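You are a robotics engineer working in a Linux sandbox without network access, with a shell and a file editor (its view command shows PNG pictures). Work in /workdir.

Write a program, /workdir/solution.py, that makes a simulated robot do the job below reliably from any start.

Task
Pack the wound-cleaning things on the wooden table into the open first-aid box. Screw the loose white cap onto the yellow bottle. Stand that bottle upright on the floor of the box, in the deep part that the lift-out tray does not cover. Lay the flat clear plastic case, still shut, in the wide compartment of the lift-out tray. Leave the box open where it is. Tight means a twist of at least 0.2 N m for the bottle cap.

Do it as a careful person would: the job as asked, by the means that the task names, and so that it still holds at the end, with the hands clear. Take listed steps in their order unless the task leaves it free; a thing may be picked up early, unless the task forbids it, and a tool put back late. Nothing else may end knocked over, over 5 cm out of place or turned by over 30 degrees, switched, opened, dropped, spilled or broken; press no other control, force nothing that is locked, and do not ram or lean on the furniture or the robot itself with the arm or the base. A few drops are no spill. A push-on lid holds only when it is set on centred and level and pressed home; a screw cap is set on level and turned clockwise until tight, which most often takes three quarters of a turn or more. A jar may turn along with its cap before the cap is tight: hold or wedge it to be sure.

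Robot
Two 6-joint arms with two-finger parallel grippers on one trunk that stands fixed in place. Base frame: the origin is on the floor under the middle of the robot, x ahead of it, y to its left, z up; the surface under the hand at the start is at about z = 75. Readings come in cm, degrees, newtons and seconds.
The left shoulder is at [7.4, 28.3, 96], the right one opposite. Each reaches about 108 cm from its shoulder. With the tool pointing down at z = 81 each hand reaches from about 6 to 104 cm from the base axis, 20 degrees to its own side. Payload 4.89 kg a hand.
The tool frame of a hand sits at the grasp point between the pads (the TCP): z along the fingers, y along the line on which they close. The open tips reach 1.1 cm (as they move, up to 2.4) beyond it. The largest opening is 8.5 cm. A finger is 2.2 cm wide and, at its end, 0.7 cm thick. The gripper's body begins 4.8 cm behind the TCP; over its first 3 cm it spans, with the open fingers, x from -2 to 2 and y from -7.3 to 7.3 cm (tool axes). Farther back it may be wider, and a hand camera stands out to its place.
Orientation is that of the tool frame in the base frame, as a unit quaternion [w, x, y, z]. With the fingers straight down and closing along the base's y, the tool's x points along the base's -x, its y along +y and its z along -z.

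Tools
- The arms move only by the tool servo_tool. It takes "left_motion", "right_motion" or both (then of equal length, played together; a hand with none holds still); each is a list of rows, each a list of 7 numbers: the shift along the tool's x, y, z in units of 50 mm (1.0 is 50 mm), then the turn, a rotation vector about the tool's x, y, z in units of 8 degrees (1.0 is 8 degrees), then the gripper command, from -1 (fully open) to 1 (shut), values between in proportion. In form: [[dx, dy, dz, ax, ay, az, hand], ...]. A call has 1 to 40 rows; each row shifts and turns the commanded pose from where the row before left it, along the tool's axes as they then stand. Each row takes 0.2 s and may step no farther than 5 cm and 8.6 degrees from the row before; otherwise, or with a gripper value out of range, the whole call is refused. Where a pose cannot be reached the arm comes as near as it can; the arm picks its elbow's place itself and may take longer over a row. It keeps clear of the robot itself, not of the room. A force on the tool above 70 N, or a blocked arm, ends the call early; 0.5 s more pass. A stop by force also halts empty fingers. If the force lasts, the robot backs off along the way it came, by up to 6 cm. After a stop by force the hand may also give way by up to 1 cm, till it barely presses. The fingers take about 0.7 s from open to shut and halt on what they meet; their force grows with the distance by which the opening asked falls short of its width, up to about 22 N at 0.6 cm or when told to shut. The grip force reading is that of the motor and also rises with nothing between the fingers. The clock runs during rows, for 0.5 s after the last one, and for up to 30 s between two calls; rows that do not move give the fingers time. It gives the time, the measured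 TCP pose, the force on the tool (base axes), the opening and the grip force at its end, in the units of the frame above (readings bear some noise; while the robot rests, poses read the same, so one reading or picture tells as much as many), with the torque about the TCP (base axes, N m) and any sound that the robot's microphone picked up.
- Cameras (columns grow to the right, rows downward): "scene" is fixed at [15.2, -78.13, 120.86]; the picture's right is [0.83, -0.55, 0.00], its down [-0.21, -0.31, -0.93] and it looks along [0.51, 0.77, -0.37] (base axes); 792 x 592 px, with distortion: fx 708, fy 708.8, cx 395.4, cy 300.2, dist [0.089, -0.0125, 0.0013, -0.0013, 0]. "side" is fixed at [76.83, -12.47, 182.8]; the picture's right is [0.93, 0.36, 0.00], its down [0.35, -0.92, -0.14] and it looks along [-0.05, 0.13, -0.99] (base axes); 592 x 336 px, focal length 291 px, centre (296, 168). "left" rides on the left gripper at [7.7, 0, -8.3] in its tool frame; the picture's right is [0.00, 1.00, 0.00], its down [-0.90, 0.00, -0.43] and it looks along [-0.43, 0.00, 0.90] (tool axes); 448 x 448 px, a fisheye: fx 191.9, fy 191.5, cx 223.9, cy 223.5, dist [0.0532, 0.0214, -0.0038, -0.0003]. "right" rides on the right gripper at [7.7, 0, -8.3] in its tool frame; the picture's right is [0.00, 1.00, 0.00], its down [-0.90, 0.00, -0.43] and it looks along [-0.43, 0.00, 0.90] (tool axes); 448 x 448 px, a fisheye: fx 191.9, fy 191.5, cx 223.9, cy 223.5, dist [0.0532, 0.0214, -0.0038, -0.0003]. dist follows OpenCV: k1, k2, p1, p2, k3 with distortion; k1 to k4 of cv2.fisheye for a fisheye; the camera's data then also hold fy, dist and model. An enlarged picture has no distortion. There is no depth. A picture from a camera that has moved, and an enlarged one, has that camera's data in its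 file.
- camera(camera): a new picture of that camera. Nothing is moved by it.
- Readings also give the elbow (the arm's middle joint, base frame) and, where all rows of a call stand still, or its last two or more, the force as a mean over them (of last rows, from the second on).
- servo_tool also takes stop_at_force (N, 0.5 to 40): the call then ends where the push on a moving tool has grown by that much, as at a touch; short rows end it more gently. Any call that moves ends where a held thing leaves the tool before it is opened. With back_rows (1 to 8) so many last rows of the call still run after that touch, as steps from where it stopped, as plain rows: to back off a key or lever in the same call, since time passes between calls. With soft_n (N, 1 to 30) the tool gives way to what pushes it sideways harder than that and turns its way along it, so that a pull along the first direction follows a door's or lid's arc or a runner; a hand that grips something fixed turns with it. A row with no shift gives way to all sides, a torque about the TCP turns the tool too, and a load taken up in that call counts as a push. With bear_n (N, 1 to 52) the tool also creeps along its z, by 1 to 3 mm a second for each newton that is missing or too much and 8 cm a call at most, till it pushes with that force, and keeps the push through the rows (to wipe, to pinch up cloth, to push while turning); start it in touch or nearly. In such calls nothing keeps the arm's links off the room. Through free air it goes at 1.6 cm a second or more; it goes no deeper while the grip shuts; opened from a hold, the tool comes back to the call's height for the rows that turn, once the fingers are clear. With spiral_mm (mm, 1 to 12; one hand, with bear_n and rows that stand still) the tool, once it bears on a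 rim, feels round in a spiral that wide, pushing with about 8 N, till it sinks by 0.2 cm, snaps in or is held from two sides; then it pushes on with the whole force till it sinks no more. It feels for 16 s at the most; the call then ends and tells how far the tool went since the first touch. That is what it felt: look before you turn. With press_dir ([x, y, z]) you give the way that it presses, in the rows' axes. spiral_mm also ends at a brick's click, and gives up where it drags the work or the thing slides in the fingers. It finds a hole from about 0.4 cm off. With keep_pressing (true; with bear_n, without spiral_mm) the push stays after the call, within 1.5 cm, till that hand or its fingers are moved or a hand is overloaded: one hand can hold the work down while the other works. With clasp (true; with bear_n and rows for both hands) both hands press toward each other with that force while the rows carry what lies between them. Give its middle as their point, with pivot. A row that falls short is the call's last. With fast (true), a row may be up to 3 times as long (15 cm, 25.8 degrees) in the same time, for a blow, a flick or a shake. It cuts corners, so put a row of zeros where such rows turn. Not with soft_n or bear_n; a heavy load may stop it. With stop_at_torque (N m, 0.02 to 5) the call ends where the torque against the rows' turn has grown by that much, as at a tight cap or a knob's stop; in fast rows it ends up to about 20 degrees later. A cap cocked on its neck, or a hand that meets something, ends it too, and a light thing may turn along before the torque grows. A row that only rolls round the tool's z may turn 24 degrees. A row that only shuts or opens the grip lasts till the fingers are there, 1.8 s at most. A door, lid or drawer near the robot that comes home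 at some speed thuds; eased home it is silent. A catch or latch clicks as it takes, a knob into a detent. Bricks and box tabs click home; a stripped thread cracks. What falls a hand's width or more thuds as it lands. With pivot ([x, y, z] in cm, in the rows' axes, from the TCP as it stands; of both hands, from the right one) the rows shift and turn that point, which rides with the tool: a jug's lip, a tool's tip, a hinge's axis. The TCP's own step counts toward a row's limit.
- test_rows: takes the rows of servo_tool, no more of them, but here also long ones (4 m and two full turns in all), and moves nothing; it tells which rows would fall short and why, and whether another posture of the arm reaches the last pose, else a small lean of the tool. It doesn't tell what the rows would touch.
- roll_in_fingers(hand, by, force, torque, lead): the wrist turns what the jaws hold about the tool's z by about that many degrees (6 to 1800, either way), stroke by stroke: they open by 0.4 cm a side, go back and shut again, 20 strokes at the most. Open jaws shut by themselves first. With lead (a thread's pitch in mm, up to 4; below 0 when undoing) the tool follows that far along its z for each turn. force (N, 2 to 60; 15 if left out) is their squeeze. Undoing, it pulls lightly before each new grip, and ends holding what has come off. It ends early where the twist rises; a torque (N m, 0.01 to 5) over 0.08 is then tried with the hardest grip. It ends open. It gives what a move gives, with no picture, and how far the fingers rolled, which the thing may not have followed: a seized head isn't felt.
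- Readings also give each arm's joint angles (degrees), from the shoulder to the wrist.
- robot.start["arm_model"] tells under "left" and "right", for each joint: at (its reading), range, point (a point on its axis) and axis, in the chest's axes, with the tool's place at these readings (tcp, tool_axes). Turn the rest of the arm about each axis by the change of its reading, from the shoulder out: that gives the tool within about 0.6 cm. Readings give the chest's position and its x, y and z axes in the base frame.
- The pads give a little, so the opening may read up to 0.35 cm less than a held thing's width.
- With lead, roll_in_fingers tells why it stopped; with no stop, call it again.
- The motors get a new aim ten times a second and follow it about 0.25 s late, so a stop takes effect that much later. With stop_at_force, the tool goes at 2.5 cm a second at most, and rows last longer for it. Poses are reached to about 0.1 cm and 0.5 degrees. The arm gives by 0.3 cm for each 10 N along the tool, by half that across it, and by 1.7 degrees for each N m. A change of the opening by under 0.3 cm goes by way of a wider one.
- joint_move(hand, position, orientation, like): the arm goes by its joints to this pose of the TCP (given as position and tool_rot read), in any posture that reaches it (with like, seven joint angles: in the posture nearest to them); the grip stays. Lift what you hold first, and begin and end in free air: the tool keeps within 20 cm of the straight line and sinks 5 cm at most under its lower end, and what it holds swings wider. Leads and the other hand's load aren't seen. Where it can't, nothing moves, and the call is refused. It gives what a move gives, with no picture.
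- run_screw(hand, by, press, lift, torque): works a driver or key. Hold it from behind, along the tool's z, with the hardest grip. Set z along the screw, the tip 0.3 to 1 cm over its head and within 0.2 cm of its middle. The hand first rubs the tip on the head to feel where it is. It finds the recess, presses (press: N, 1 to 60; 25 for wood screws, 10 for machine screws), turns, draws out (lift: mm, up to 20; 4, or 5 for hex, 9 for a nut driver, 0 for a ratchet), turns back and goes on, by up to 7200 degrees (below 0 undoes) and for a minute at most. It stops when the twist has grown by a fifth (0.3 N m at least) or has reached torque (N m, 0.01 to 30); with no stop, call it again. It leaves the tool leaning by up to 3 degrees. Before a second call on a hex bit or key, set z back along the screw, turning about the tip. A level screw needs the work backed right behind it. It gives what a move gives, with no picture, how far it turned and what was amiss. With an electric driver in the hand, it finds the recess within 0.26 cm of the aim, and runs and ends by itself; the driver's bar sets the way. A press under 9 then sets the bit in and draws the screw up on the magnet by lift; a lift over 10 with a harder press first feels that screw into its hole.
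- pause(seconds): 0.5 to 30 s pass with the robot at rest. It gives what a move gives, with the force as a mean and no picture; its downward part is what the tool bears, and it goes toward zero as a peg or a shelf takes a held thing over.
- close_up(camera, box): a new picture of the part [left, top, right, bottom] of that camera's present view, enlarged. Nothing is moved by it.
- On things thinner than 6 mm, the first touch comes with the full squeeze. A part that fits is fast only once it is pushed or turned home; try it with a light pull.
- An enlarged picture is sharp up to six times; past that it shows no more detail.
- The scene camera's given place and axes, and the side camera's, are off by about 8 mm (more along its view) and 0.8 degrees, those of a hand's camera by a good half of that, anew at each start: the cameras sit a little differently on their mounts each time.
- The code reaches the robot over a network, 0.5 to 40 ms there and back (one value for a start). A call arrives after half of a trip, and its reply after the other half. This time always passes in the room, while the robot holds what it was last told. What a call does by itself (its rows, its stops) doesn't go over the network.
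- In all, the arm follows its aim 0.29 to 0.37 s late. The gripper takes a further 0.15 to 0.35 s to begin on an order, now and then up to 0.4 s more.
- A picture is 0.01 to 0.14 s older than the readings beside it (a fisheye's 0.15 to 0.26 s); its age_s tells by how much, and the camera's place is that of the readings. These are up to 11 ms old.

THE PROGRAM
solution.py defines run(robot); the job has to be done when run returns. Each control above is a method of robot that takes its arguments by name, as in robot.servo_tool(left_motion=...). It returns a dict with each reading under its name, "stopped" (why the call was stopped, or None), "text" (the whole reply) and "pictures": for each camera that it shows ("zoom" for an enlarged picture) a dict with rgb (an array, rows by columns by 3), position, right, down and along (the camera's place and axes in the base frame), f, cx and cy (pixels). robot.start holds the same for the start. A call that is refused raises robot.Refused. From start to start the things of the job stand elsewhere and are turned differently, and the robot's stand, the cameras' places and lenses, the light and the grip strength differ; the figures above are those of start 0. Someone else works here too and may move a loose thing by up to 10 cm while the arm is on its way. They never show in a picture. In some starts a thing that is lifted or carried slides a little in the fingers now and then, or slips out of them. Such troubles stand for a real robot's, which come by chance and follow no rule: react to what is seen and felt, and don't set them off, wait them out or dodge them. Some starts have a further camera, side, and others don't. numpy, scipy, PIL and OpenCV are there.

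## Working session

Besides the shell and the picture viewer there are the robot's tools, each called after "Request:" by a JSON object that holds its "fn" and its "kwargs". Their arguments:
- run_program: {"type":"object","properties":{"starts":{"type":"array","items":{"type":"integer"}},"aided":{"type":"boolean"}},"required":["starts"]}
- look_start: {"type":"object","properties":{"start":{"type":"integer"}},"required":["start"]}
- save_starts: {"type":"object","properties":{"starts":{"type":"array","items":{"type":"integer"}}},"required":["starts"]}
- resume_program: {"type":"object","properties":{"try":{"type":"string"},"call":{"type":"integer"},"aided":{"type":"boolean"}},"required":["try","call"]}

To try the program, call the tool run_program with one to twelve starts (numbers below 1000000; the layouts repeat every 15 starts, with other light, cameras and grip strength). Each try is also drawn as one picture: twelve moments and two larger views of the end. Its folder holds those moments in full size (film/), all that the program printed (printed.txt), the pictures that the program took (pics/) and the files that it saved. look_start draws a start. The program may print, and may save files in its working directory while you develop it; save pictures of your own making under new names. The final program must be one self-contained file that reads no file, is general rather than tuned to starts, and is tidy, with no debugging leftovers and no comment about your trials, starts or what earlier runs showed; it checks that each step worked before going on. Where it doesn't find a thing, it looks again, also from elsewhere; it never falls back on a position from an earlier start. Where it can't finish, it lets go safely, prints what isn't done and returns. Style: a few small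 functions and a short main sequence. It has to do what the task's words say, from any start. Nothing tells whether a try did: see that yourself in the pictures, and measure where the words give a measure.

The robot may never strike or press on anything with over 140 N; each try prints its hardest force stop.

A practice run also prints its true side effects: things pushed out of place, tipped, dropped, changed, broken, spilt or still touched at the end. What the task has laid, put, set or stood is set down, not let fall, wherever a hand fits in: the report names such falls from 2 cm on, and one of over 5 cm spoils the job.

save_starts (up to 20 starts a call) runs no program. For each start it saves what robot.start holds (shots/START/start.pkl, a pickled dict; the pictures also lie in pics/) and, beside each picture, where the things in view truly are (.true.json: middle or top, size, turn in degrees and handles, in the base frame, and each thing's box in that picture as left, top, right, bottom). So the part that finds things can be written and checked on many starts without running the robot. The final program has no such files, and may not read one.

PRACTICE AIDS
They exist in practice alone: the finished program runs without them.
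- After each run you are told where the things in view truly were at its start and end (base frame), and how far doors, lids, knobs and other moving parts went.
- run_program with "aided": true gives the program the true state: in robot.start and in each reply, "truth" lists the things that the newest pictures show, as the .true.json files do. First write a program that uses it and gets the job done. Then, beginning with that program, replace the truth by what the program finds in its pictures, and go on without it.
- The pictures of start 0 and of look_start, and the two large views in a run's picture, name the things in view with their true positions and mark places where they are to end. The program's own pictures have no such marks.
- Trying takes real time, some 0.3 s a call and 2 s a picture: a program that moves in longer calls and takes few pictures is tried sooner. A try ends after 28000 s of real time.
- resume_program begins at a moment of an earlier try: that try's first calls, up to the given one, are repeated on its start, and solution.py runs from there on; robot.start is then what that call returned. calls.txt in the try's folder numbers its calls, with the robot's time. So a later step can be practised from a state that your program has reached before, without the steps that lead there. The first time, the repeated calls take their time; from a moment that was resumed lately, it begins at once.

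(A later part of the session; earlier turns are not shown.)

Request:
{"fn": "run_program", "kwargs": {"starts": [102,103,104]}}

```text
start 102: the program ran to its end; ended at 500 s after 278 calls; force stops 0; side effects: none; picture: runs/040_start102/film.png
truly, at the start (base frame, cm): antiseptic bottle middle [63.2, 2.4, 79.7], turned 1.0 degrees; first-aid box well top [95.6, 3.3, 75.3], turned -89.0 degrees; clear plastic case middle [69.0, -46.3, 76.1], turned -163.0 degrees; wide tray well top [95.3, 16.4, 81.8], turned -89.0 degrees; bottle cap middle [67.0, 17.9, 75.9], turned -90.0 degrees; iodine swab sachet middle [72.0, -28.1, 75.8]; long gauze roll middle [81.9, 29.0, 76.3]; alcohol swab sachet middle [69.6, -32.3, 75.2]; alcohol swab sachet middle [72.5, -27.5, 75.2]; short gauze roll middle [85.2, 24.2, 76.4]; paper scrap middle [72.8, -18.3, 75.4]; clear case lid middle [69.0, -46.4, 77.8], turned to -0.0 degrees (shut 0.0, open 95.0); short wrapped bandage middle [82.1, -20.5, 76.3]; long wrapped bandage middle [66.6, -6.6, 76.2]; torn foil wrapper middle [76.2, -11.9, 75.3]; plaster tape roll middle [90.4, 25.8, 76.2], turned 132.0 degrees
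truly, at the end (base frame, cm): antiseptic bottle middle [94.1, 3.1, 80.0], turned 0.0 degrees; first-aid box well top [95.6, 3.3, 75.3], turned -89.0 degrees; clear plastic case middle [95.5, 16.1, 82.9], turned -180.0 degrees; wide tray well top [95.3, 16.3, 81.7], turned -89.0 degrees; alcohol swab sachet middle [69.6, -32.3, 75.2]; iodine swab sachet middle [72.0, -28.1, 75.8]; alcohol swab sachet middle [72.5, -27.5, 75.2]; paper scrap middle [72.8, -18.3, 75.4]; long gauze roll middle [81.9, 29.0, 76.3]; short wrapped bandage middle [82.1, -20.5, 76.3]
truly, parts that move: clear case lid turns from 0 (shut) to 95 (open) degrees: -0 at the start, -0 to -0 on the way, -0 at the end; first-aid box lid turns from 0 (shut) to 90 (open) degrees: 96.8 at the start, 96.8 to 96.8 on the way, 96.8 at the end; red latch turns from 0 (shut) to 70 (open) degrees: 70.1 at the start, 70.1 to 70.1 on the way, 70.1 at the end; red carry handle turns from 0 (shut) to 90 (open) degrees: 0.4 at the start, 0.4 to 0.5 on the way, 0.5 at the end
The cap is tight at 0.35 N m.
The job is done.

start 103: the program ran to its end; ended at 595 s after 332 calls; force stops 0; side effects: none; picture: runs/040_start103/film.png
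truly, at the start (base frame, cm): antiseptic bottle middle [72.2, -1.7, 79.7], turned -111.0 degrees; first-aid box well top [90.6, 3.3, 75.3], turned -89.0 degrees; clear plastic case middle [73.4, -42.5, 76.1], turned -157.0 degrees; wide tray well top [90.3, 16.4, 81.8], turned -89.0 degrees; iodine swab sachet middle [67.0, -28.1, 75.8]; alcohol swab sachet middle [64.6, -32.3, 75.2]; alcohol swab sachet middle [67.5, -27.5, 75.2]; paper scrap middle [67.8, -18.3, 75.4]; clear case lid middle [73.4, -42.6, 77.8], turned to -0.0 degrees (shut 0.0, open 95.0); short wrapped bandage middle [77.1, -20.5, 76.3]; bottle cap middle [62.0, 17.9, 75.9], turned -90.0 degrees; long wrapped bandage middle [61.6, -6.6, 76.2]; torn foil wrapper middle [71.2, -11.9, 75.3]; long gauze roll middle [76.9, 29.0, 76.3]; bottle cap middle [90.4, -17.9, 85.7], turned -140.0 degrees; short gauze roll middle [80.2, 24.2, 76.4]
truly, at the end (base frame, cm): antiseptic bottle middle [89.2, 3.2, 80.0], turned -108.0 degrees; first-aid box well top [90.6, 3.3, 75.3], turned -89.0 degrees; clear plastic case middle [90.4, 16.2, 82.9], turned -179.0 degrees; wide tray well top [90.3, 16.3, 81.7], turned -89.0 degrees; alcohol swab sachet middle [64.6, -32.3, 75.2]; iodine swab sachet middle [67.0, -28.1, 75.8]; alcohol swab sachet middle [67.5, -27.5, 75.2]; paper scrap middle [67.8, -18.3, 75.4]; long gauze roll middle [76.9, 29.0, 76.3]; short wrapped bandage middle [77.1, -20.5, 76.3]; torn foil wrapper middle [71.2, -11.9, 75.3]; short gauze roll middle [80.2, 24.2, 76.4]; long wrapped bandage middle [61.6, -6.6, 76.2]; plaster tape roll middle [84.7, 30.0, 76.2], turned 132.0 degrees
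truly, parts that move: clear case lid turns from 0 (shut) to 95 (open) degrees: -0 at the start, -0 to -0 on the way, -0 at the end; red latch turns from 0 (shut) to 70 (open) degrees: 70.1 at the start, 70.1 to 70.1 on the way, 70.1 at the end; first-aid box lid turns from 0 (shut) to 90 (open) degrees: 96.8 at the start, 96.8 to 96.8 on the way, 96.8 at the end; red carry handle turns from 0 (shut) to 90 (open) degrees: 0.4 at the start, 0.4 to 0.5 on the way, 0.5 at the end
The cap is tight at 0.35 N m.
Beginning the step again: the capped bottle was set down on the way.
The job is done.

start 104: the program ran to its end; ended at 590 s after 332 calls; force stops 0; side effects: none; picture: runs/040_start104/film.png
truly, at the start (base frame, cm): antiseptic bottle middle [60.0, 28.7, 79.7], turned -178.0 degrees; first-aid box well top [95.6, 3.3, 75.3], turned -89.0 degrees; clear plastic case middle [79.5, -46.1, 76.1], turned 76.0 degrees; wide tray well top [95.3, 16.4, 81.8], turned -89.0 degrees; bottle cap middle [67.0, 17.9, 75.9], turned -90.0 degrees; long wrapped bandage middle [66.6, -6.6, 76.2]; paper scrap middle [72.8, -18.3, 75.4]; torn foil wrapper middle [76.2, -11.9, 75.3]; iodine swab sachet middle [72.0, -28.1, 75.8]; long gauze roll middle [81.8, 29.0, 76.3]; alcohol swab sachet middle [72.5, -27.5, 75.2]; alcohol swab sachet middle [69.6, -32.3, 75.2]
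truly, at the end (base frame, cm): antiseptic bottle middle [94.1, 3.6, 80.0], turned 154.0 degrees; first-aid box well top [95.6, 3.3, 75.3], turned -89.0 degrees; clear plastic case middle [95.2, 16.2, 82.9], turned 2.0 degrees; wide tray well top [95.3, 16.3, 81.7], turned -89.0 degrees; alcohol swab sachet middle [69.6, -32.3, 75.2]; iodine swab sachet middle [72.0, -28.1, 75.8]; alcohol swab sachet middle [72.5, -27.5, 75.2]; paper scrap middle [72.8, -18.3, 75.4]; long gauze roll middle [81.8, 29.0, 76.3]; short wrapped bandage middle [82.1, -20.5, 76.3]
truly, parts that move: clear case lid turns from 0 (shut) to 95 (open) degrees: -0 at the start, -0 to -0 on the way, -0 at the end; first-aid box lid turns from 0 (shut) to 90 (open) degrees: 96.8 at the start, 96.8 to 96.9 on the way, 96.9 at the end; red latch turns from 0 (shut) to 70 (open) degrees: 70.1 at the start, 70 to 70.1 on the way, 70 at the end; red carry handle turns from 0 (shut) to 90 (open) degrees: 0.4 at the start, 0.4 to 0.6 on the way, 0.6 at the end; carton flap turns from 0 (shut) to 88 (open) degrees: -0 at the start, -0 to -0 on the way, -0 at the end
The cap is tight at 0.36 N m.
Beginning the step again: the thing has slipped from the fingers.
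The job is done.
```

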